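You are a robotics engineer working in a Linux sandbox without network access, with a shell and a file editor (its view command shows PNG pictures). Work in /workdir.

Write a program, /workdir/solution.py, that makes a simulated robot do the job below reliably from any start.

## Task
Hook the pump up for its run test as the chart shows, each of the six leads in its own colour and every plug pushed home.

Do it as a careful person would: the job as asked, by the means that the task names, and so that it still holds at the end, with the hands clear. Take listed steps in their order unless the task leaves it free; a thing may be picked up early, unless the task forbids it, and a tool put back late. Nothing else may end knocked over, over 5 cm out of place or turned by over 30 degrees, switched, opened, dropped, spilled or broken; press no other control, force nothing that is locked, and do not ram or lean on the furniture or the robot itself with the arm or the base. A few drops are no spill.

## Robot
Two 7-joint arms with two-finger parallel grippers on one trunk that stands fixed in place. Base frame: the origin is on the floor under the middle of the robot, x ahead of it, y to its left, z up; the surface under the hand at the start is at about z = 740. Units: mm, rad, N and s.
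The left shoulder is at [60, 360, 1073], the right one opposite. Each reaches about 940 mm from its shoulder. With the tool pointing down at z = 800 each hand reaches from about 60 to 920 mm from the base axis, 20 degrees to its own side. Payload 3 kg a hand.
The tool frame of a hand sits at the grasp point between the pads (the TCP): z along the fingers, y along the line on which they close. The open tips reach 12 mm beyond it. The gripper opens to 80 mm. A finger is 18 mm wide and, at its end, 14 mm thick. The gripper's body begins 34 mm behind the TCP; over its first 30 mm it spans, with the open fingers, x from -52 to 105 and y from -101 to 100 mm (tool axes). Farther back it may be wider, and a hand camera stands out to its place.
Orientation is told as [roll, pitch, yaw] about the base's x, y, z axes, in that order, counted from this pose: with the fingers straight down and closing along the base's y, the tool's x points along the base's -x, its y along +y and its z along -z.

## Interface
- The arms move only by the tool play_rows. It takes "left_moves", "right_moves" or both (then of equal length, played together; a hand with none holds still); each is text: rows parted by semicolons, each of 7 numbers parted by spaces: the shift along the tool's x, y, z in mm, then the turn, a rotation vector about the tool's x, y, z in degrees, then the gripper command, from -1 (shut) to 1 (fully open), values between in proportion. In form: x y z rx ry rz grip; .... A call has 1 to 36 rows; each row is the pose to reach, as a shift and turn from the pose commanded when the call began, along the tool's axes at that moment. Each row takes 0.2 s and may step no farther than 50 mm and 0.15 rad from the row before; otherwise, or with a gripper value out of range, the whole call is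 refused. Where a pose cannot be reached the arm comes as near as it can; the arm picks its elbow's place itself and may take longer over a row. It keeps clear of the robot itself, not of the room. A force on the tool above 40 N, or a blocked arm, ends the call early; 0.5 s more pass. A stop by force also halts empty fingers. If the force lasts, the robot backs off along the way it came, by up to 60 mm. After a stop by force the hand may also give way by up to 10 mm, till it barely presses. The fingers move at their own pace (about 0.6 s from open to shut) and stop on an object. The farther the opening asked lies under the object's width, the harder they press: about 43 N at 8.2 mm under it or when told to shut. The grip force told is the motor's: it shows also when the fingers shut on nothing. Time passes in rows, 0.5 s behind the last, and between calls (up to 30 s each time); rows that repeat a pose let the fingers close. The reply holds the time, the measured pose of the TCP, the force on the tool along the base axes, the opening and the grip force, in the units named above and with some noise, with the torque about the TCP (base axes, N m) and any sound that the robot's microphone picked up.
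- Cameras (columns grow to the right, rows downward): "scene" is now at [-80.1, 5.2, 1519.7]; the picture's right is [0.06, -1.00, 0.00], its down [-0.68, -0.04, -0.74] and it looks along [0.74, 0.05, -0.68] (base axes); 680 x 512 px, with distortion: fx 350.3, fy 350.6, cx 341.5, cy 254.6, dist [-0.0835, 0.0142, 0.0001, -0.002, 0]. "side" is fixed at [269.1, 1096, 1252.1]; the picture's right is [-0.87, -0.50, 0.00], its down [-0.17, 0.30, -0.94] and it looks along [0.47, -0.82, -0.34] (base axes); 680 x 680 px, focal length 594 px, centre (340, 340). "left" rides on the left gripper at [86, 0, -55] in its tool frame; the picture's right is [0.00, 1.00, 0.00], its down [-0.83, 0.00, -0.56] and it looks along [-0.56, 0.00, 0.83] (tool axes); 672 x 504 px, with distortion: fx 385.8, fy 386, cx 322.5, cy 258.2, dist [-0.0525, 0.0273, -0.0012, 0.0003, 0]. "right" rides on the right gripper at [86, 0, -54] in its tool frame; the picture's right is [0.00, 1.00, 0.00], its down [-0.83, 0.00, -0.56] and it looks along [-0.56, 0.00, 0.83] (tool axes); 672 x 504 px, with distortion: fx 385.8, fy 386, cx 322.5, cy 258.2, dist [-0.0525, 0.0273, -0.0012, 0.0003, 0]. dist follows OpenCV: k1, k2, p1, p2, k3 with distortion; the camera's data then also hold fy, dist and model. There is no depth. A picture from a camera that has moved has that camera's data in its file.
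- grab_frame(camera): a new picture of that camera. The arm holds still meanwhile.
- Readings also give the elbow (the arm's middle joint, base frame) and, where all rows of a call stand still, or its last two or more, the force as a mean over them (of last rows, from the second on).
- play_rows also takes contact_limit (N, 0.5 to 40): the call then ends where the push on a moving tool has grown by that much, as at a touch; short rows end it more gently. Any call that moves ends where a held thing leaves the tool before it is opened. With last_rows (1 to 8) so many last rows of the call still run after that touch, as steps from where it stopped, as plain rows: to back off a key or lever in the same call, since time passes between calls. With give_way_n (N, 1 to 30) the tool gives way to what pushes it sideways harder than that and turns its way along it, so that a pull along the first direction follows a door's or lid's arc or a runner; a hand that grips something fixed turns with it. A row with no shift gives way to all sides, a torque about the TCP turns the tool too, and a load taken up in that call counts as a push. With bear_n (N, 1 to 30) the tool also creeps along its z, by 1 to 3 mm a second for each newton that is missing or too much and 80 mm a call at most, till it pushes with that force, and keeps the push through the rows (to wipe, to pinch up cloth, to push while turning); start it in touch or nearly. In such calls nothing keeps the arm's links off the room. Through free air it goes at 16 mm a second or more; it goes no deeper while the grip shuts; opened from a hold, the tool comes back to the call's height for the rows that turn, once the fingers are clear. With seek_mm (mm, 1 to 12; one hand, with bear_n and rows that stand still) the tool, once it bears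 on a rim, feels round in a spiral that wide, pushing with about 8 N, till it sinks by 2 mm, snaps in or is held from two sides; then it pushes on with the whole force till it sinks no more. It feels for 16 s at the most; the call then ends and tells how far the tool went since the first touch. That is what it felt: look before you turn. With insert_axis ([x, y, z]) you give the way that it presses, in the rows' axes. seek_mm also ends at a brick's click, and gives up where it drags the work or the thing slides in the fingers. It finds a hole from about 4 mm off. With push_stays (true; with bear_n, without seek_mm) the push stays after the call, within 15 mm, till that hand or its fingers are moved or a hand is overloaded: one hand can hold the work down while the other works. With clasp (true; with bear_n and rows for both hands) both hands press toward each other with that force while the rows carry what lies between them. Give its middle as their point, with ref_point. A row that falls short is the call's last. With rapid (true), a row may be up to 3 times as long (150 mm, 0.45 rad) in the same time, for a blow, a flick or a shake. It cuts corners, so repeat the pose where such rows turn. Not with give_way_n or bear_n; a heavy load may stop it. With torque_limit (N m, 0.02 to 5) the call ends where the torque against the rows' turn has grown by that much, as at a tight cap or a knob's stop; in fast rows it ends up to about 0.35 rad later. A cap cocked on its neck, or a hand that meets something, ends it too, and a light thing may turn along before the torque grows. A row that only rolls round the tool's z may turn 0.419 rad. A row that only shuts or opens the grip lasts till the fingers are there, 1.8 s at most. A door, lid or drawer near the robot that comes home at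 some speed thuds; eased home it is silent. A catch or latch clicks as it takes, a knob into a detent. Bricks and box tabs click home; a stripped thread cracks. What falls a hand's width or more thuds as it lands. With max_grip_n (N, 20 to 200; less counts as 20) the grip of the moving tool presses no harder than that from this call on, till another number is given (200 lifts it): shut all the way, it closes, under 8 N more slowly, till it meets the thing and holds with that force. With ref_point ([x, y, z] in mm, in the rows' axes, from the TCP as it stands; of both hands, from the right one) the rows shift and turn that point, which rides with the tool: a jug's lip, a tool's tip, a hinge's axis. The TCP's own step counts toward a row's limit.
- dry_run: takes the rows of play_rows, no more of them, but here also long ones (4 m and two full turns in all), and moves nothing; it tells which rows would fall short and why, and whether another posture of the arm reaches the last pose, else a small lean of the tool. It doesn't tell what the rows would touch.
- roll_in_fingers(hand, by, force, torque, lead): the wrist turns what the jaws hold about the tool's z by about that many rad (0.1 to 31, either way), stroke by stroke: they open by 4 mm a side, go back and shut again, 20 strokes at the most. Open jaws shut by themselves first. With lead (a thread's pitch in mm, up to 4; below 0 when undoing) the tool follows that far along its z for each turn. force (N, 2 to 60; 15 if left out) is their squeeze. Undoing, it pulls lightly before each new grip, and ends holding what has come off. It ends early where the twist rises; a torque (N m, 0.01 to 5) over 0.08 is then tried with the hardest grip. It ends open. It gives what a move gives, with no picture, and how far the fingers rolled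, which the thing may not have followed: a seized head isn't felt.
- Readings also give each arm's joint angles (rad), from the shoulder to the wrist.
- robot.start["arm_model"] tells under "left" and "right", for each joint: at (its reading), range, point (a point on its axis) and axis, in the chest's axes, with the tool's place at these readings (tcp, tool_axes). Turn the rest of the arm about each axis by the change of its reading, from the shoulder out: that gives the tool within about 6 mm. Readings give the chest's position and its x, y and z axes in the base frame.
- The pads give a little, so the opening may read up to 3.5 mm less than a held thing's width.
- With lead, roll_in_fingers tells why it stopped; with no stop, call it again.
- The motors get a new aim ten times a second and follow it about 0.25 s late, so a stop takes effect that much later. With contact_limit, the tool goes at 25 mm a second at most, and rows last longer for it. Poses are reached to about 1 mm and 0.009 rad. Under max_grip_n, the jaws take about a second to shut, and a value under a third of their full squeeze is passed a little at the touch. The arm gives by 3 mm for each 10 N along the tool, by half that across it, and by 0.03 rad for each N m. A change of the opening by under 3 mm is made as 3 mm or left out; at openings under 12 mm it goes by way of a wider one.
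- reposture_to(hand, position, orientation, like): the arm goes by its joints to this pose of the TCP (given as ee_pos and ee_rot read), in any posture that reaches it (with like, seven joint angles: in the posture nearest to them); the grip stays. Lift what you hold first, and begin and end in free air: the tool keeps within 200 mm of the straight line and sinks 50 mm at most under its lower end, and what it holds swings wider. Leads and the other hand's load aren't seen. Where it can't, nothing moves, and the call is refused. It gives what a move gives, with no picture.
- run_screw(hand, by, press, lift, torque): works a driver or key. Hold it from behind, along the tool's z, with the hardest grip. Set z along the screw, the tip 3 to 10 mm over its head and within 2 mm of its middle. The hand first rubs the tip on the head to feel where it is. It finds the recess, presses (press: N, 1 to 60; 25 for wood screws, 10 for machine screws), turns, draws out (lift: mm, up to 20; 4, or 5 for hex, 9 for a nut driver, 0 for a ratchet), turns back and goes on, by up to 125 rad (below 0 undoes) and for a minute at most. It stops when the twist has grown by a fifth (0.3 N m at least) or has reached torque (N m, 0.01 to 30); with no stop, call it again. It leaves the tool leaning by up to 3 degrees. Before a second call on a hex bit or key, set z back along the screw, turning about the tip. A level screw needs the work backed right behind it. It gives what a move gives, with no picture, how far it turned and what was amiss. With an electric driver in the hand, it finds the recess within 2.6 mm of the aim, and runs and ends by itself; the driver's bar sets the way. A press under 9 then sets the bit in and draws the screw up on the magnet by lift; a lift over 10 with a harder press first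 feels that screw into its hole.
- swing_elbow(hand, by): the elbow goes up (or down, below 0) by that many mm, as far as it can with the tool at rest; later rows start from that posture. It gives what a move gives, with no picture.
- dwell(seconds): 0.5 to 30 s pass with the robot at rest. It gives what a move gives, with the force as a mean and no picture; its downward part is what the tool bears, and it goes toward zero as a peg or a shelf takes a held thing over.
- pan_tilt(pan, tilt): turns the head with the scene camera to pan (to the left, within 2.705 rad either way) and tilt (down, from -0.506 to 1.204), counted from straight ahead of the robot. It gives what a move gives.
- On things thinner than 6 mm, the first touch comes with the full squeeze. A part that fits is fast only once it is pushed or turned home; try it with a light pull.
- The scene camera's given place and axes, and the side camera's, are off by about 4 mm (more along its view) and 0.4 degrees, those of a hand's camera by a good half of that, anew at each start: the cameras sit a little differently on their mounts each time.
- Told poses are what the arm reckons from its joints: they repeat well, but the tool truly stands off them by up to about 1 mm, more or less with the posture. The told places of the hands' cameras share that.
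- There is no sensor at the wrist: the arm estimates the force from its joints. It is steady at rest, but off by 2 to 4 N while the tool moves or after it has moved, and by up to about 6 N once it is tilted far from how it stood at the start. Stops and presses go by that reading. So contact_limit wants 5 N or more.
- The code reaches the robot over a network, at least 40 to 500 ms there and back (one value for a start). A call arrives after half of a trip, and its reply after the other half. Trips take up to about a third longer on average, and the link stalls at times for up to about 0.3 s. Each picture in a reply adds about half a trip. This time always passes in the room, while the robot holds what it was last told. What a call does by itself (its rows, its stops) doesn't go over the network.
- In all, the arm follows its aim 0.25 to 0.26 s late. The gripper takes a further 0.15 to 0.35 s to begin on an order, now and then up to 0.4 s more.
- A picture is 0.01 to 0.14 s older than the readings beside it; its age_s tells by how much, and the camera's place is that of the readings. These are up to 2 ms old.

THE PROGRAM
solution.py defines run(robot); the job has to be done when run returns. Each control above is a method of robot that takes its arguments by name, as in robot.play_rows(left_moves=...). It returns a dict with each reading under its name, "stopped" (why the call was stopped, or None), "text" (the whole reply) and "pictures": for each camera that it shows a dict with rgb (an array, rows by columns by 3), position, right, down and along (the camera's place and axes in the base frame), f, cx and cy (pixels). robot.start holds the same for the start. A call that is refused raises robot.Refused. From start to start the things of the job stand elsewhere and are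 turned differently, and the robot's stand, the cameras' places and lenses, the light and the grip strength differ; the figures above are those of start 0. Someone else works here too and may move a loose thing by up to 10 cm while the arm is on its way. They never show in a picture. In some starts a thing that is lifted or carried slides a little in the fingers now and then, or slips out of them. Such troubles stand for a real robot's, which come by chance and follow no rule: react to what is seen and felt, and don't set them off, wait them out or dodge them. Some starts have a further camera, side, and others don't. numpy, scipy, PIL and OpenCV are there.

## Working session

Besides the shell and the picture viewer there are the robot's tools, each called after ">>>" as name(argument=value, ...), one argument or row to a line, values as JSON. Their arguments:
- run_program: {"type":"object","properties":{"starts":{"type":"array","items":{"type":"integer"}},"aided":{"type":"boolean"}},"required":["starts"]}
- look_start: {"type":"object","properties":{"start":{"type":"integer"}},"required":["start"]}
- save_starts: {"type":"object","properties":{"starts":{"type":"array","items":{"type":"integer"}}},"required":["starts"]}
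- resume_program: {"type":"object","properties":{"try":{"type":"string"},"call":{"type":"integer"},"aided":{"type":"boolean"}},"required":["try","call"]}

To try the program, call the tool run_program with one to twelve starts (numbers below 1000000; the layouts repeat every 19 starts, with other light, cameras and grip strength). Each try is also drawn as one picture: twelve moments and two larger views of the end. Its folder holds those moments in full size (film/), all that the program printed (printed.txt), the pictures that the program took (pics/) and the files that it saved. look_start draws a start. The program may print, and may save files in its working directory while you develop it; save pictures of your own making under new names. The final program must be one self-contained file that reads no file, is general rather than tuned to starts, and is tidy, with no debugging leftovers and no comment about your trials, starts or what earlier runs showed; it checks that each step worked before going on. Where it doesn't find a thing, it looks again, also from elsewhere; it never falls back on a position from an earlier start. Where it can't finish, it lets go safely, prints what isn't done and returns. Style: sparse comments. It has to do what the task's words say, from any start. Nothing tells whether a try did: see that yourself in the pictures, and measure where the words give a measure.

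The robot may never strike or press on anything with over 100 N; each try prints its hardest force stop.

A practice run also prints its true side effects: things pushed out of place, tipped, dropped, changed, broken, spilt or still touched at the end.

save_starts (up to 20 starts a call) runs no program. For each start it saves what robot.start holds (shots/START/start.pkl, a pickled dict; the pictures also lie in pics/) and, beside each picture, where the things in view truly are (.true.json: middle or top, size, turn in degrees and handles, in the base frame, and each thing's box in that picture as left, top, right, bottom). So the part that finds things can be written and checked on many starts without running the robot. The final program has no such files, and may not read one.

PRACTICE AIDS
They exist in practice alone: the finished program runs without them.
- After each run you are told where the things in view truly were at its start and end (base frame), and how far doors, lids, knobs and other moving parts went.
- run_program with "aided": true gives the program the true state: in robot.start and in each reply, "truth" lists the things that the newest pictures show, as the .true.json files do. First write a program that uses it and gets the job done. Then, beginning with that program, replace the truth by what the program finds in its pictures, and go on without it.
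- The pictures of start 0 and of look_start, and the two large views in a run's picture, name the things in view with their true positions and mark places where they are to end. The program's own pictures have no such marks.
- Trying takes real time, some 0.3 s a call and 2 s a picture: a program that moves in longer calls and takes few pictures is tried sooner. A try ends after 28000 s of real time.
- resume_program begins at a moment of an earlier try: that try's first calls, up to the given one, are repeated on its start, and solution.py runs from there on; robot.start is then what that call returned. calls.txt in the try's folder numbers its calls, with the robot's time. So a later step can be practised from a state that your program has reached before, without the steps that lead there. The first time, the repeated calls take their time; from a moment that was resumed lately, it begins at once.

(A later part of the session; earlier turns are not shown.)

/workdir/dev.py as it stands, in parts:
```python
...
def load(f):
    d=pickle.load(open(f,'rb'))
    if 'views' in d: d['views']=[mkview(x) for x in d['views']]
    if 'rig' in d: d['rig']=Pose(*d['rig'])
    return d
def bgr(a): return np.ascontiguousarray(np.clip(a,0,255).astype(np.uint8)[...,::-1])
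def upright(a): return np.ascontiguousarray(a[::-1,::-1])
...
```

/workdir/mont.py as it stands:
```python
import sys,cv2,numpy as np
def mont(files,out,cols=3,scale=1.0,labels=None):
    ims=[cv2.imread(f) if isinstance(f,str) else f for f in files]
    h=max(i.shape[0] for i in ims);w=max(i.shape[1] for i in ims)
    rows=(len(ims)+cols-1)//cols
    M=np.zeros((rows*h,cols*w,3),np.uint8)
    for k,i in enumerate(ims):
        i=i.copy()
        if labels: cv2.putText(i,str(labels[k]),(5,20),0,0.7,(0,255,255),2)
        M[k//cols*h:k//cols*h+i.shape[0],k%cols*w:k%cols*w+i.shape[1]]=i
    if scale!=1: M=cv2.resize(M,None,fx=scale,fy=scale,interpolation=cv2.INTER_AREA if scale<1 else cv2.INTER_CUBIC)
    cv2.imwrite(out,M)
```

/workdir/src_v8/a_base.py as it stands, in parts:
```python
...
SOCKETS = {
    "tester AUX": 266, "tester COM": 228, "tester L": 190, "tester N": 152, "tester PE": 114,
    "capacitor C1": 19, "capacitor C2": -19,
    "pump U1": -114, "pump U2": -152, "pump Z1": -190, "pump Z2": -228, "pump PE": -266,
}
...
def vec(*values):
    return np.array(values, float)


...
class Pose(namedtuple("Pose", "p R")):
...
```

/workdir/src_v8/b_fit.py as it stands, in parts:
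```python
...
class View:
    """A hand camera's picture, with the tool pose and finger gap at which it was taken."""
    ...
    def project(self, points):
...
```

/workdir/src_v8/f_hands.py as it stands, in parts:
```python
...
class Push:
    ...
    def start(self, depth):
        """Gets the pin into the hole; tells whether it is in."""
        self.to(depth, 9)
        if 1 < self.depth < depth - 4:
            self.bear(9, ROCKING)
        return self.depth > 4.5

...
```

>>> run_program(
  starts=[105,99,96,100,104,109,102,97,111,113,95,101],
)

```text
start 105: the program ran to its end; ended at 1234 s after 902 calls; force stops 1, the hardest at 43 N; side effects: none; picture: runs/032_start105/film.png
truly, at the start (base frame, mm): red test lead middle [744.0, -126.0, 743.0]; red test plug middle [774.0, 152.0, 746.0], turned -6.0 degrees; red test plug middle [714.0, -404.0, 746.0], turned 174.0 degrees; blue test lead middle [740.0, -42.0, 746.0]; blue test plug middle [736.0, 236.0, 746.0], turned -173.0 degrees; blue test plug middle [738.0, -320.0, 746.0], turned 7.0 degrees; green test lead middle [593.0, 83.0, 743.0]; green test plug middle [580.0, 362.0, 746.0], turned 3.0 degrees; green test plug middle [608.0, -196.0, 746.0], turned -177.0 degrees; yellow test lead middle [576.0, -53.0, 743.0]; yellow test plug middle [540.0, 221.0, 746.0], turned 22.0 degrees; yellow test plug middle [576.0, -332.0, 746.0], turned 179.0 degrees; white test lead middle [718.0, 92.0, 743.0]; white test plug middle [685.0, 369.0, 746.0], turned 9.0 degrees; white test plug middle [733.0, -186.0, 747.0], turned 178.0 degrees; black test lead middle [627.0, -103.0, 743.0]
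truly, at the end (base frame, mm): red test lead middle [660.0, 47.0, 761.0]; red test plug middle [773.0, 190.0, 782.0], turned -89.0 degrees; red test plug middle [774.0, -114.0, 782.0], turned -90.0 degrees; blue test lead middle [699.0, -20.0, 758.0]; blue test plug middle [774.0, 152.0, 782.0], turned -90.0 degrees; blue test plug middle [774.0, -152.0, 782.0], turned -89.0 degrees; green test lead middle [672.0, -58.0, 759.0]; green test plug middle [774.0, 114.0, 782.0], turned -90.0 degrees; green test plug middle [773.0, -265.0, 782.0], turned -91.0 degrees; yellow test lead middle [648.0, 114.0, 757.0]; yellow test plug middle [774.0, 266.0, 782.0], turned -90.0 degrees; yellow test plug middle [774.0, 19.0, 782.0], turned -90.0 degrees; white test lead middle [684.0, -175.0, 759.0]; white test plug middle [774.0, -19.0, 782.0], turned -90.0 degrees; white test plug middle [774.0, -190.0, 782.0], turned -90.0 degrees; black test lead middle [709.0, -2.0, 768.0]
Trying anew: stopped in row 12 (left hand): the held thing left the tool; the commanded pose is now the measured one
Trying anew: the plug sat badly in the fingers
Trying anew: the plug sat badly in the fingers
Trying anew: the plug sat badly in the fingers
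Trying anew: the plug sat badly in the fingers
All six leads are plugged home.

start 99: the program ran to its end; ended at 1047 s after 694 calls; force stops 0; side effects: none; picture: runs/032_start99/film.png
truly, at the start (base frame, mm): red test lead middle [757.0, -118.0, 743.0]; red test plug middle [737.0, 161.0, 746.0], turned 6.0 degrees; red test plug middle [770.0, -397.0, 746.0], turned -177.0 degrees; blue test lead middle [727.0, 96.0, 743.0]; blue test plug middle [730.0, 375.0, 746.0], turned -1.0 degrees; blue test plug middle [724.0, -181.0, 746.0], turned -177.0 degrees; green test lead middle [589.0, 56.0, 743.0]; green test plug middle [580.0, 335.0, 746.0], turned 2.0 degrees; green test plug middle [599.0, -222.0, 746.0], turned -179.0 degrees; yellow test lead middle [594.0, -158.0, 733.0]; yellow test plug middle [526.0, 6.0, 607.0], turned 14.0 degrees; yellow test plug middle [672.0, -415.0, 746.0], turned -171.0 degrees; white test lead middle [718.0, 162.0, 744.0]; white test plug middle [697.0, 440.0, 746.0], turned 3.0 degrees; white test plug middle [734.0, -112.0, 746.0], turned 171.0 degrees; black test lead middle [645.0, -46.0, 743.0]
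truly, at the end (base frame, mm): red test lead middle [647.0, 35.0, 756.0]; red test plug middle [774.0, 190.0, 782.0], turned -90.0 degrees; red test plug middle [774.0, -114.0, 782.0], turned -90.0 degrees; blue test lead middle [687.0, -27.0, 758.0]; blue test plug middle [774.0, 152.0, 782.0], turned -90.0 degrees; blue test plug middle [774.0, -152.0, 782.0], turned -91.0 degrees; green test lead middle [674.0, -62.0, 760.0]; green test plug middle [774.0, 114.0, 782.0], turned -90.0 degrees; green test plug middle [774.0, -266.0, 782.0], turned -90.0 degrees; yellow test lead middle [669.0, 107.0, 765.0]; yellow test plug middle [774.0, 266.0, 782.0], turned 88.0 degrees; yellow test plug middle [773.0, 19.0, 782.0], turned 90.0 degrees; white test lead middle [685.0, -37.0, 757.0]; white test plug middle [774.0, -19.0, 782.0], turned -90.0 degrees; white test plug middle [774.0, -190.0, 782.0], turned 89.0 degrees; black test lead middle [705.0, 2.0, 759.0]
All six leads are plugged home.

start 96: the program ran to its end; ended at 1159 s after 895 calls; force stops 0; side effects: none; picture: runs/032_start96/film.png
truly, at the start (base frame, mm): red test lead middle [743.0, -106.0, 744.0]; red test plug middle [713.0, 166.0, 746.0], turned 22.0 degrees; red test plug middle [724.0, -384.0, 746.0], turned 176.0 degrees; blue test lead middle [760.0, 151.0, 743.0]; blue test plug middle [786.0, 429.0, 746.0], turned -5.0 degrees; blue test plug middle [723.0, -126.0, 746.0], turned 167.0 degrees; green test lead middle [614.0, 45.0, 743.0]; green test plug middle [615.0, 324.0, 746.0], turned 0.0 degrees; green test plug middle [615.0, -235.0, 746.0], turned -180.0 degrees; yellow test lead middle [589.0, -59.0, 743.0]; yellow test plug middle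 [574.0, 220.0, 746.0], turned 3.0 degrees; yellow test plug middle [604.0, -338.0, 746.0], turned -177.0 degrees; white test lead middle [695.0, 28.0, 744.0]; white test plug middle [691.0, 306.0, 746.0], turned 3.0 degrees; white test plug middle [715.0, -248.0, 746.0], turned -178.0 degrees; black test lead middle [702.0, -28.0, 743.0]
truly, at the end (base frame, mm): red test lead middle [688.0, -11.0, 759.0]; red test plug middle [774.0, 190.0, 782.0], turned -90.0 degrees; red test plug middle [774.0, -114.0, 782.0], turned -90.0 degrees; blue test lead middle [676.0, -11.0, 762.0]; blue test plug middle [774.0, 152.0, 782.0], turned -90.0 degrees; blue test plug middle [774.0, -152.0, 782.0], turned 111.0 degrees; green test lead middle [668.0, -73.0, 760.0]; green test plug middle [774.0, 114.0, 782.0], turned -90.0 degrees; green test plug middle [774.0, -266.0, 782.0], turned -90.0 degrees; yellow test lead middle [665.0, 97.0, 756.0]; yellow test plug middle [774.0, 266.0, 782.0], turned -90.0 degrees; yellow test plug middle [773.0, 19.0, 782.0], turned -90.0 degrees; white test lead middle [660.0, -143.0, 761.0]; white test plug middle [774.0, -19.0, 782.0], turned -90.0 degrees; white test plug middle [774.0, -190.0, 782.0], turned -90.0 degrees; black test lead middle [702.0, -1.0, 768.0]
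Trying anew: the plug didn't go back in
Trying anew: the cord didn't follow
All six leads are plugged home.

start 100: the program ran to its end; ended at 1343 s after 864 calls; force stops 0; side effects: none; picture: runs/032_start100/film.png
truly, at the start (base frame, mm): red test lead middle [769.0, -76.0, 744.0]; red test plug middle [778.0, 203.0, 747.0], turned -1.0 degrees; red test plug middle [767.0, -356.0, 746.0], turned 180.0 degrees; blue test lead middle [761.0, 153.0, 744.0]; blue test plug middle [762.0, 432.0, 746.0], turned 0.0 degrees; blue test plug middle [760.0, -125.0, 746.0], turned -176.0 degrees; green test lead middle [594.0, 24.0, 743.0]; green test plug middle [577.0, 303.0, 746.0], turned 6.0 degrees; green test plug middle [610.0, -255.0, 746.0], turned -177.0 degrees; yellow test lead middle [581.0, -80.0, 743.0]; yellow test plug middle [564.0, 199.0, 746.0], turned 9.0 degrees; yellow test plug middle [588.0, -359.0, 746.0], turned -179.0 degrees; white test lead middle [735.0, 15.0, 744.0]; white test plug middle [751.0, 294.0, 746.0], turned 1.0 degrees; white test plug middle [711.0, -263.0, 746.0], turned 178.0 degrees; black test lead middle [721.0, 23.0, 743.0]
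truly, at the end (base frame, mm): red test lead middle [692.0, 2.0, 766.0]; red test plug middle [774.0, 190.0, 782.0], turned 94.0 degrees; red test plug middle [774.0, -114.0, 782.0], turned -90.0 degrees; blue test lead middle [685.0, 34.0, 758.0]; blue test plug middle [774.0, 152.0, 782.0], turned 90.0 degrees; blue test plug middle [774.0, -152.0, 782.0], turned 90.0 degrees; green test lead middle [683.0, -68.0, 762.0]; green test plug middle [774.0, 114.0, 782.0], turned -90.0 degrees; green test plug middle [775.0, -266.0, 782.0], turned -90.0 degrees; yellow test lead middle [674.0, 95.0, 762.0]; yellow test plug middle [774.0, 266.0, 782.0], turned -90.0 degrees; yellow test plug middle [774.0, 19.0, 782.0], turned -90.0 degrees; white test lead middle [667.0, -41.0, 759.0]; white test plug middle [774.0, -19.0, 782.0], turned -90.0 degrees; white test plug middle [775.0, -190.0, 782.0], turned -90.0 degrees; black test lead middle [698.0, 3.0, 763.0]
Trying anew: the fingers didn't close on the plug
Trying anew: the plug isn't where it was seen
Trying anew: the fingers didn't close on the plug
Trying anew: the plug sat badly in the fingers
All six leads are plugged home.

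start 104: the program ran to its end; ended at 1006 s after 709 calls; force stops 1, the hardest at 43 N; side effects: none; picture: runs/032_start104/film.png
truly, at the start (base frame, mm): red test lead middle [761.0, -152.0, 743.0]; red test plug middle [777.0, 127.0, 746.0], turned -2.0 degrees; red test plug middle [751.0, -431.0, 746.0], turned 178.0 degrees; blue test lead middle [762.0, 126.0, 743.0]; blue test plug middle [776.0, 405.0, 746.0], turned -3.0 degrees; blue test plug middle [750.0, -153.0, 746.0], turned 177.0 degrees; green test lead middle [569.0, 48.0, 743.0]; green test plug middle [572.0, 327.0, 746.0], turned -1.0 degrees; green test plug middle [566.0, -232.0, 746.0], turned 179.0 degrees; yellow test lead middle [582.0, -102.0, 743.0]; yellow test plug middle [591.0, 177.0, 746.0], turned -2.0 degrees; yellow test plug middle [574.0, -381.0, 746.0], turned 178.0 degrees; white test lead middle [710.0, 8.0, 744.0]; white test plug middle [688.0, 286.0, 746.0], turned 5.0 degrees; white test plug middle [738.0, -269.0, 746.0], turned -175.0 degrees; black test lead middle [709.0, -24.0, 743.0]
truly, at the end (base frame, mm): red test lead middle [677.0, 35.0, 766.0]; red test plug middle [774.0, 190.0, 782.0], turned -90.0 degrees; red test plug middle [774.0, -114.0, 782.0], turned 90.0 degrees; blue test lead middle [666.0, 32.0, 755.0]; blue test plug middle [774.0, 152.0, 782.0], turned -90.0 degrees; blue test plug middle [774.0, -152.0, 782.0], turned 89.0 degrees; green test lead middle [668.0, -76.0, 760.0]; green test plug middle [774.0, 114.0, 782.0], turned -90.0 degrees; green test plug middle [774.0, -266.0, 782.0], turned -90.0 degrees; yellow test lead middle [675.0, 101.0, 765.0]; yellow test plug middle [774.0,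 266.0, 782.0], turned 90.0 degrees; yellow test plug middle [774.0, 19.0, 782.0], turned -90.0 degrees; white test lead middle [673.0, -43.0, 760.0]; white test plug middle [774.0, -19.0, 782.0], turned -90.0 degrees; white test plug middle [774.0, -190.0, 782.0], turned -90.0 degrees; black test lead middle [717.0, 1.0, 756.0]
Trying anew: the plug sat badly in the fingers
All six leads are plugged home.

start 109: the program ran to its end; ended at 1425 s after 973 calls; force stops 0; side effects: none; picture: runs/032_start109/film.png
truly, at the start (base frame, mm): red test lead middle [763.0, -106.0, 743.0]; red test plug middle [772.0, 174.0, 746.0], turned -2.0 degrees; red test plug middle [753.0, -385.0, 746.0], turned 178.0 degrees; blue test lead middle [742.0, 4.0, 743.0]; blue test plug middle [758.0, 283.0, 746.0], turned -3.0 degrees; blue test plug middle [726.0, -274.0, 746.0], turned 177.0 degrees; green test lead middle [597.0, 35.0, 744.0]; green test plug middle [571.0, 310.0, 746.0], turned 4.0 degrees; green test plug middle [603.0, -227.0, 746.0], turned 147.0 degrees; yellow test lead middle [586.0, -74.0, 744.0]; yellow test plug middle [597.0, 202.0, 746.0], turned -15.0 degrees; yellow test plug middle [585.0, -353.0, 746.0], turned -180.0 degrees; white test lead middle [714.0, 88.0, 744.0]; white test plug middle [667.0, 364.0, 746.0], turned 9.0 degrees; white test plug middle [757.0, -186.0, 746.0], turned 180.0 degrees; black test lead middle [661.0, -102.0, 743.0]
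truly, at the end (base frame, mm): red test lead middle [660.0, 6.0, 758.0]; red test plug middle [773.0, 190.0, 782.0], turned -89.0 degrees; red test plug middle [774.0, -114.0, 782.0], turned -90.0 degrees; blue test lead middle [671.0, -27.0, 758.0]; blue test plug middle [774.0, 152.0, 782.0], turned -90.0 degrees; blue test plug middle [774.0, -152.0, 782.0], turned -90.0 degrees; green test lead middle [678.0, -55.0, 762.0]; green test plug middle [774.0, 114.0, 782.0], turned -90.0 degrees; green test plug middle [774.0, -266.0, 782.0], turned -90.0 degrees; yellow test lead middle [647.0, 116.0, 756.0]; yellow test plug middle [774.0, 266.0, 782.0], turned -90.0 degrees; yellow test plug middle [774.0, 19.0, 782.0], turned -89.0 degrees; white test lead middle [676.0, -44.0, 758.0]; white test plug middle [774.0, -19.0, 782.0], turned -90.0 degrees; white test plug middle [774.0, -190.0, 782.0], turned -90.0 degrees; black test lead middle [702.0, -7.0, 765.0]
Trying anew: the fingers didn't close on the plug
Trying anew: the fingers didn't close on the plug
Trying anew: the fingers didn't close on the plug
Trying anew: the fingers didn't close on the plug
Trying anew: the fingers didn't close on the plug
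Trying anew: the fingers didn't close on the plug
Trying anew: stopped in row 8 (left hand): the force on the tool changed by as much as was asked; the commanded pose now lies on the row's line, as far along as the tool got
Trying anew: the plug sat badly in the fingers
All six leads are plugged home.

start 102: the program ran to its end; ended at 853 s after 599 calls; force stops 0; side effects: none; picture: runs/032_start102/film.png
truly, at the start (base frame, mm): red test lead middle [768.0, 2.0, 744.0]; red test plug middle [755.0, 281.0, 746.0], turned 2.0 degrees; red test plug middle [775.0, -277.0, 746.0], turned -179.0 degrees; blue test lead middle [764.0, 83.0, 743.0]; blue test plug middle [785.0, 362.0, 746.0], turned -5.0 degrees; blue test plug middle [763.0, -195.0, 746.0], turned -175.0 degrees; green test lead middle [606.0, 55.0, 743.0]; green test plug middle [613.0, 335.0, 746.0], turned -1.0 degrees; green test plug middle [600.0, -224.0, 746.0], turned 179.0 degrees; yellow test lead middle [580.0, -16.0, 743.0]; yellow test plug middle [574.0, 264.0, 746.0], turned 1.0 degrees; yellow test plug middle [586.0, -295.0, 746.0], turned -179.0 degrees; white test lead middle [737.0, -74.0, 743.0]; white test plug middle [745.0, 206.0, 746.0], turned -2.0 degrees; white test plug middle [729.0, -354.0, 746.0], turned 180.0 degrees; black test lead middle [655.0, -65.0, 743.0]
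truly, at the end (base frame, mm): red test lead middle [651.0, 32.0, 755.0]; red test plug middle [774.0, 190.0, 782.0], turned -90.0 degrees; red test plug middle [774.0, -114.0, 782.0], turned -90.0 degrees; blue test lead middle [659.0, -5.0, 760.0]; blue test plug middle [774.0, 152.0, 782.0], turned -90.0 degrees; blue test plug middle [774.0, -152.0, 782.0], turned -90.0 degrees; green test lead middle [673.0, -62.0, 758.0]; green test plug middle [774.0, 114.0, 782.0], turned -90.0 degrees; green test plug middle [775.0, -266.0, 782.0], turned -90.0 degrees; yellow test lead middle [642.0, 127.0, 759.0]; yellow test plug middle [774.0, 266.0, 782.0], turned -90.0 degrees; yellow test plug middle [774.0, 19.0, 782.0], turned -90.0 degrees; white test lead middle [670.0, -76.0, 758.0]; white test plug middle [774.0, -19.0, 782.0], turned -90.0 degrees; white test plug middle [775.0, -190.0, 782.0], turned -89.0 degrees; black test lead middle [720.0, -7.0, 762.0]
All six leads are plugged home.

start 97: the program ran to its end; ended at 942 s after 736 calls; force stops 0; side effects: none; picture: runs/032_start97/film.png
truly, at the start (base frame, mm): red test lead middle [724.0, -25.0, 743.0]; red test plug middle [695.0, 251.0, 746.0], turned 1.0 degrees; red test plug middle [751.0, -302.0, 746.0], turned -174.0 degrees; blue test lead middle [695.0, -59.0, 745.0]; blue test plug middle [770.0, 208.0, 746.0], turned -24.0 degrees; blue test plug middle [675.0, -337.0, 746.0], turned -177.0 degrees; green test lead middle [612.0, 73.0, 743.0]; green test plug middle [615.0, 353.0, 746.0], turned -1.0 degrees; green test plug middle [609.0, -206.0, 746.0], turned 179.0 degrees; yellow test lead middle [581.0, -5.0, 743.0]; yellow test plug middle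 [578.0, 275.0, 746.0], turned 1.0 degrees; yellow test plug middle [585.0, -284.0, 746.0], turned -179.0 degrees; white test lead middle [738.0, 119.0, 743.0]; white test plug middle [717.0, 398.0, 746.0], turned 4.0 degrees; white test plug middle [758.0, -159.0, 746.0], turned -176.0 degrees; black test lead middle [662.0, -74.0, 744.0]
truly, at the end (base frame, mm): red test lead middle [664.0, 23.0, 755.0]; red test plug middle [774.0, 190.0, 782.0], turned -91.0 degrees; red test plug middle [774.0, -114.0, 782.0], turned -90.0 degrees; blue test lead middle [672.0, 11.0, 761.0]; blue test plug middle [774.0, 152.0, 782.0], turned -90.0 degrees; blue test plug middle [774.0, -152.0, 782.0], turned 89.0 degrees; green test lead middle [671.0, -81.0, 758.0]; green test plug middle [774.0, 114.0, 782.0], turned -89.0 degrees; green test plug middle [774.0, -266.0, 782.0], turned -90.0 degrees; yellow test lead middle [652.0, 116.0, 758.0]; yellow test plug middle [774.0, 266.0, 782.0], turned -90.0 degrees; yellow test plug middle [774.0, 19.0, 782.0], turned -90.0 degrees; white test lead middle [684.0, -19.0, 760.0]; white test plug middle [774.0, -19.0, 782.0], turned -91.0 degrees; white test plug middle [774.0, -190.0, 782.0], turned -90.0 degrees; black test lead middle [699.0, 0.0, 770.0]
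Trying anew: a cord went taut
Trying anew: the plug sat badly in the fingers
All six leads are plugged home.

start 111: the program ran to its end; ended at 798 s after 712 calls; force stops 0; side effects: none; picture: runs/032_start111/film.png
truly, at the start (base frame, mm): red test lead middle [679.0, 31.0, 747.0]; red test plug middle [756.0, 262.0, 746.0], turned 119.0 degrees; red test plug middle [679.0, -242.0, 746.0], turned 10.0 degrees; blue test lead middle [728.0, 137.0, 744.0]; blue test plug middle [694.0, 414.0, 746.0], turned 9.0 degrees; blue test plug middle [753.0, -142.0, 746.0], turned 179.0 degrees; green test lead middle [728.0, 264.0, 743.0]; green test plug middle [741.0, 543.0, 746.0], turned 174.0 degrees; green test plug middle [717.0, -15.0, 746.0], turned 173.0 degrees; yellow test lead middle [589.0, -21.0, 743.0]; yellow test plug middle [586.0, 258.0, 746.0], turned 1.0 degrees; yellow test plug middle [592.0, -300.0, 746.0], turned -179.0 degrees; white test lead middle [657.0, 211.0, 743.0]; white test plug middle [647.0, 490.0, 746.0], turned 2.0 degrees; white test plug middle [666.0, -69.0, 746.0], turned -178.0 degrees; black test lead middle [636.0, 9.0, 743.0]
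truly, at the end (base frame, mm): red test lead middle [687.0, 105.0, 757.0]; red test plug middle [774.0, 290.0, 782.0], turned 90.0 degrees; red test plug middle [774.0, -14.0, 782.0], turned 91.0 degrees; blue test lead middle [650.0, 100.0, 756.0]; blue test plug middle [774.0, 252.0, 782.0], turned -90.0 degrees; blue test plug middle [774.0, -52.0, 782.0], turned -90.0 degrees; green test lead middle [684.0, 36.0, 763.0]; green test plug middle [774.0, 214.0, 782.0], turned 90.0 degrees; green test plug middle [774.0, -166.0, 782.0], turned -90.0 degrees; yellow test lead middle [681.0, 191.0, 762.0]; yellow test plug middle [774.0, 366.0, 782.0], turned -91.0 degrees; yellow test plug middle [774.0, 119.0, 782.0], turned -90.0 degrees; white test lead middle [648.0, -32.0, 759.0]; white test plug middle [774.0, 81.0, 782.0], turned -90.0 degrees; white test plug middle [774.0, -90.0, 782.0], turned -95.0 degrees; black test lead middle [708.0, 96.0, 762.0]
All six leads are plugged home.

start 113: the program ran to its end; ended at 800 s after 621 calls; force stops 0; side effects: none; picture: runs/032_start113/film.png
truly, at the start (base frame, mm): red test lead middle [747.0, -390.0, 743.0]; red test plug middle [776.0, -112.0, 746.0], turned -6.0 degrees; red test plug middle [718.0, -668.0, 746.0], turned 174.0 degrees; blue test lead middle [736.0, -306.0, 743.0]; blue test plug middle [764.0, -28.0, 746.0], turned -6.0 degrees; blue test plug middle [710.0, -585.0, 746.0], turned 174.0 degrees; green test lead middle [612.0, -212.0, 743.0]; green test plug middle [617.0, 67.0, 746.0], turned -1.0 degrees; green test plug middle [633.0, -488.0, 746.0], turned -164.0 degrees; yellow test lead middle [578.0, -313.0, 743.0]; yellow test plug middle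 [579.0, -34.0, 746.0], turned 0.0 degrees; yellow test plug middle [577.0, -593.0, 746.0], turned 180.0 degrees; white test lead middle [694.0, -151.0, 743.0]; white test plug middle [719.0, 127.0, 746.0], turned -5.0 degrees; white test plug middle [667.0, -430.0, 746.0], turned 175.0 degrees; black test lead middle [611.0, -392.0, 743.0]
truly, at the end (base frame, mm): red test lead middle [673.0, -264.0, 765.0]; red test plug middle [774.0, -110.0, 782.0], turned -90.0 degrees; red test plug middle [775.0, -414.0, 782.0], turned -90.0 degrees; blue test lead middle [650.0, -300.0, 755.0]; blue test plug middle [775.0, -148.0, 782.0], turned -90.0 degrees; blue test plug middle [775.0, -452.0, 782.0], turned -90.0 degrees; green test lead middle [680.0, -352.0, 763.0]; green test plug middle [775.0, -186.0, 782.0], turned -90.0 degrees; green test plug middle [775.0, -566.0, 782.0], turned -90.0 degrees; yellow test lead middle [668.0, -209.0, 759.0]; yellow test plug middle [774.0, -34.0, 782.0], turned -90.0 degrees; yellow test plug middle [774.0, -281.0, 782.0], turned -90.0 degrees; white test lead middle [700.0, -469.0, 760.0]; white test plug middle [775.0, -319.0, 782.0], turned -89.0 degrees; white test plug middle [775.0, -490.0, 782.0], turned 91.0 degrees; black test lead middle [699.0, -301.0, 775.0]
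Trying anew: the plug sat badly in the fingers
All six leads are plugged home.

start 95: the program ran to its end; ended at 783 s after 655 calls; force stops 0; side effects: none; picture: runs/032_start95/film.png
truly, at the start (base frame, mm): red test lead middle [734.0, -70.0, 744.0]; red test plug middle [754.0, 209.0, 746.0], turned -1.0 degrees; red test plug middle [714.0, -348.0, 746.0], turned 175.0 degrees; blue test lead middle [750.0, 48.0, 743.0]; blue test plug middle [731.0, 326.0, 746.0], turned 2.0 degrees; blue test plug middle [771.0, -230.0, 746.0], turned -177.0 degrees; green test lead middle [619.0, 114.0, 743.0]; green test plug middle [620.0, 394.0, 746.0], turned 0.0 degrees; green test plug middle [619.0, -165.0, 746.0], turned 180.0 degrees; yellow test lead middle [588.0, -33.0, 743.0]; yellow test plug middle [572.0, 246.0, 746.0], turned 3.0 degrees; yellow test plug middle [604.0, -312.0, 746.0], turned -177.0 degrees; white test lead middle [712.0, 120.0, 743.0]; white test plug middle [749.0, 397.0, 746.0], turned -7.0 degrees; white test plug middle [674.0, -156.0, 746.0], turned 172.0 degrees; black test lead middle [677.0, 24.0, 744.0]
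truly, at the end (base frame, mm): red test lead middle [694.0, -15.0, 756.0]; red test plug middle [774.0, 190.0, 782.0], turned -89.0 degrees; red test plug middle [774.0, -114.0, 782.0], turned -89.0 degrees; blue test lead middle [690.0, -39.0, 754.0]; blue test plug middle [774.0, 152.0, 782.0], turned -90.0 degrees; blue test plug middle [774.0, -152.0, 782.0], turned -90.0 degrees; green test lead middle [689.0, -48.0, 765.0]; green test plug middle [774.0, 114.0, 782.0], turned -90.0 degrees; green test plug middle [774.0, -265.0, 782.0], turned -91.0 degrees; yellow test lead middle [671.0, 85.0, 769.0]; yellow test plug middle [774.0, 266.0, 782.0], turned -90.0 degrees; yellow test plug middle [774.0, 19.0, 782.0], turned -90.0 degrees; white test lead middle [698.0, -32.0, 762.0]; white test plug middle [774.0, -19.0, 782.0], turned 90.0 degrees; white test plug middle [774.0, -190.0, 782.0], turned 90.0 degrees; black test lead middle [706.0, 0.0, 757.0]
All six leads are plugged home.

start 101: the program ran to its end; ended at 909 s after 646 calls; force stops 0; side effects: none; picture: runs/032_start101/film.png
truly, at the start (base frame, mm): red test lead middle [703.0, -3.0, 743.0]; red test plug middle [687.0, 276.0, 746.0], turned 9.0 degrees; red test plug middle [718.0, -282.0, 746.0], turned -177.0 degrees; blue test lead middle [713.0, 177.0, 743.0]; blue test plug middle [681.0, 455.0, 746.0], turned 7.0 degrees; blue test plug middle [740.0, -101.0, 747.0], turned -176.0 degrees; green test lead middle [593.0, 118.0, 743.0]; green test plug middle [578.0, 397.0, 746.0], turned 4.0 degrees; green test plug middle [608.0, -161.0, 746.0], turned -177.0 degrees; yellow test lead middle [570.0, 30.0, 743.0]; yellow test plug middle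 [570.0, 309.0, 746.0], turned 2.0 degrees; yellow test plug middle [565.0, -250.0, 746.0], turned 179.0 degrees; white test lead middle [707.0, 80.0, 744.0]; white test plug middle [665.0, 356.0, 746.0], turned 7.0 degrees; white test plug middle [742.0, -197.0, 746.0], turned -172.0 degrees; black test lead middle [747.0, -19.0, 743.0]
truly, at the end (base frame, mm): red test lead middle [657.0, 68.0, 758.0]; red test plug middle [774.0, 240.0, 782.0], turned -90.0 degrees; red test plug middle [774.0, -63.0, 782.0], turned -91.0 degrees; blue test lead middle [676.0, 72.0, 758.0]; blue test plug middle [774.0, 202.0, 782.0], turned -90.0 degrees; blue test plug middle [774.0, -102.0, 782.0], turned 91.0 degrees; green test lead middle [671.0, -7.0, 764.0]; green test plug middle [774.0, 164.0, 782.0], turned -90.0 degrees; green test plug middle [775.0, -215.0, 782.0], turned -91.0 degrees; yellow test lead middle [669.0, 139.0, 760.0]; yellow test plug middle [774.0, 316.0, 782.0], turned -89.0 degrees; yellow test plug middle [774.0, 69.0, 782.0], turned -90.0 degrees; white test lead middle [670.0, -27.0, 755.0]; white test plug middle [774.0, 31.0, 782.0], turned -90.0 degrees; white test plug middle [774.0, -140.0, 782.0], turned 90.0 degrees; black test lead middle [705.0, 51.0, 761.0]
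Trying anew: stopped in row 6 (left hand): the held thing left the tool; the commanded pose is now the measured one
All six leads are plugged home.
```

```bash
cd /workdir; cat t_end.py; ls runs | grep ^032; ls runs/032_start105; ls runs/032_start105/pics | tail -8; cat runs/032_start105/pics/$(ls runs/032_start105/pics | grep json | tail -1) | head -c 900; tail -12 runs/032_start105/calls.txt; cmp solution.py runs/032_start105/solution.py && echo same
```

```text
# t_end.py RUN... : last inspection pictures of tester and pump box -> v/a.png
from dev import *
ims,labels=[],[]
for run in sys.argv[1:]:
    fs=sorted(glob.glob(f'/workdir/runs/{run}/*_inspect.pkl'))[-3:]
    row=[]
    for f,(lo,hi,_) in zip(fs,BOXES):
        d=unplain(pickle.load(open(f,'rb'))); v=d['view']
        c=v.project(vec(-15,(lo+hi)/2,42))
        w=420 if hi-lo>150 else 200
        row.append(upright(bgr(cv2.getRectSubPix(v.rgb,(w,130),(float(c[0]),float(c[1])))*1.25)))
    ims.append(np.hstack(row)); labels.append(run[-7:])
mont(ims,'v/a.png',1,1.15,labels)
032_start100
032_start101
032_start102
032_start104
032_start105
032_start109
032_start111
032_start113
032_start95
032_start96
032_start97
032_start99
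calls.txt
film
film.png
pics
printed.txt
solution.py
945_right.json
945_right.png
949_left.json
949_left.png
955_right.json
955_right.png
960_right.json
960_right.png
{"position": [658.8, -191.8, 945.0], "right": [-0.0024, 1.0, 0.0029], "down": [0.8805, 0.0006, 0.4741], "along": [0.474, 0.0037, -0.8805], "f": 385.8, "cx": 322.5, "cy": 258.2, "fy": 386.0, "dist": [-0.0525, 0.0273, -0.0012, 0.0003, 0], "model": "radial", "age_s": 0.035}891 1217.9 s dry_run
892 1220.5 s play_rows
893 1223.1 s play_rows
894 1225.0 s play_rows
895 1225.2 s grab_frame
896 1226.5 s play_rows
897 1226.6 s dry_run
898 1228.3 s play_rows
899 1229.6 s play_rows
900 1229.8 s grab_frame
901 1231.3 s play_rows
902 1234.1 s play_rows
same
```

```bash
cd /workdir; cat > t_fin.py <<'E'
# t_fin.py RUNPREFIX start[:dy] ... : black plugs in the last inspection pictures of final-build runs -> v/a.png
from dev import *
import re
ims,labels=[],[]
for arg in sys.argv[2:]:
    s,dy=(arg.split(':')+['0'])[:2]; dy=float(dy)
    fs=sorted(glob.glob(f'/workdir/runs/{sys.argv[1]}_start{s}/pics/*.png'),key=lambda f:int(re.findall(r'(\d+)_',f.split('/')[-1])[0]))[-3:]
    row=[]; out=[]
    for f,sock in ((fs[0],'tester COM'),(fs[2],'pump Z2')):
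        pic=json.load(open(f[:-4]+'.json')); pic['rgb']=cv2.imread(f)[...,::-1]
        v=View(pic,Pose(vec(788.5,dy,740),np.eye(3)),Pose(vec(0,0,2000),np.eye(3)),80,np.zeros(3))
        c=v.project(vec(-14,SOCKETS[sock],42))
        crop=cv2.getRectSubPix(v.rgb,(210,110),(float(c[0]),float(c[1])))
        row.append(cv2.resize(upright(bgr(255*(crop/255)**0.7)),None,fx=1.55,fy=1.55,interpolation=cv2.INTER_CUBIC))
    ims.append(np.hstack(row)); labels.append(s)
mont(ims,'v/a.png',2,1.0,labels)
E
python3 t_fin.py 032 105 99 96 100 104 109 102 97 111:100 113:-300 95 101:50
```

```text
(no output)
```

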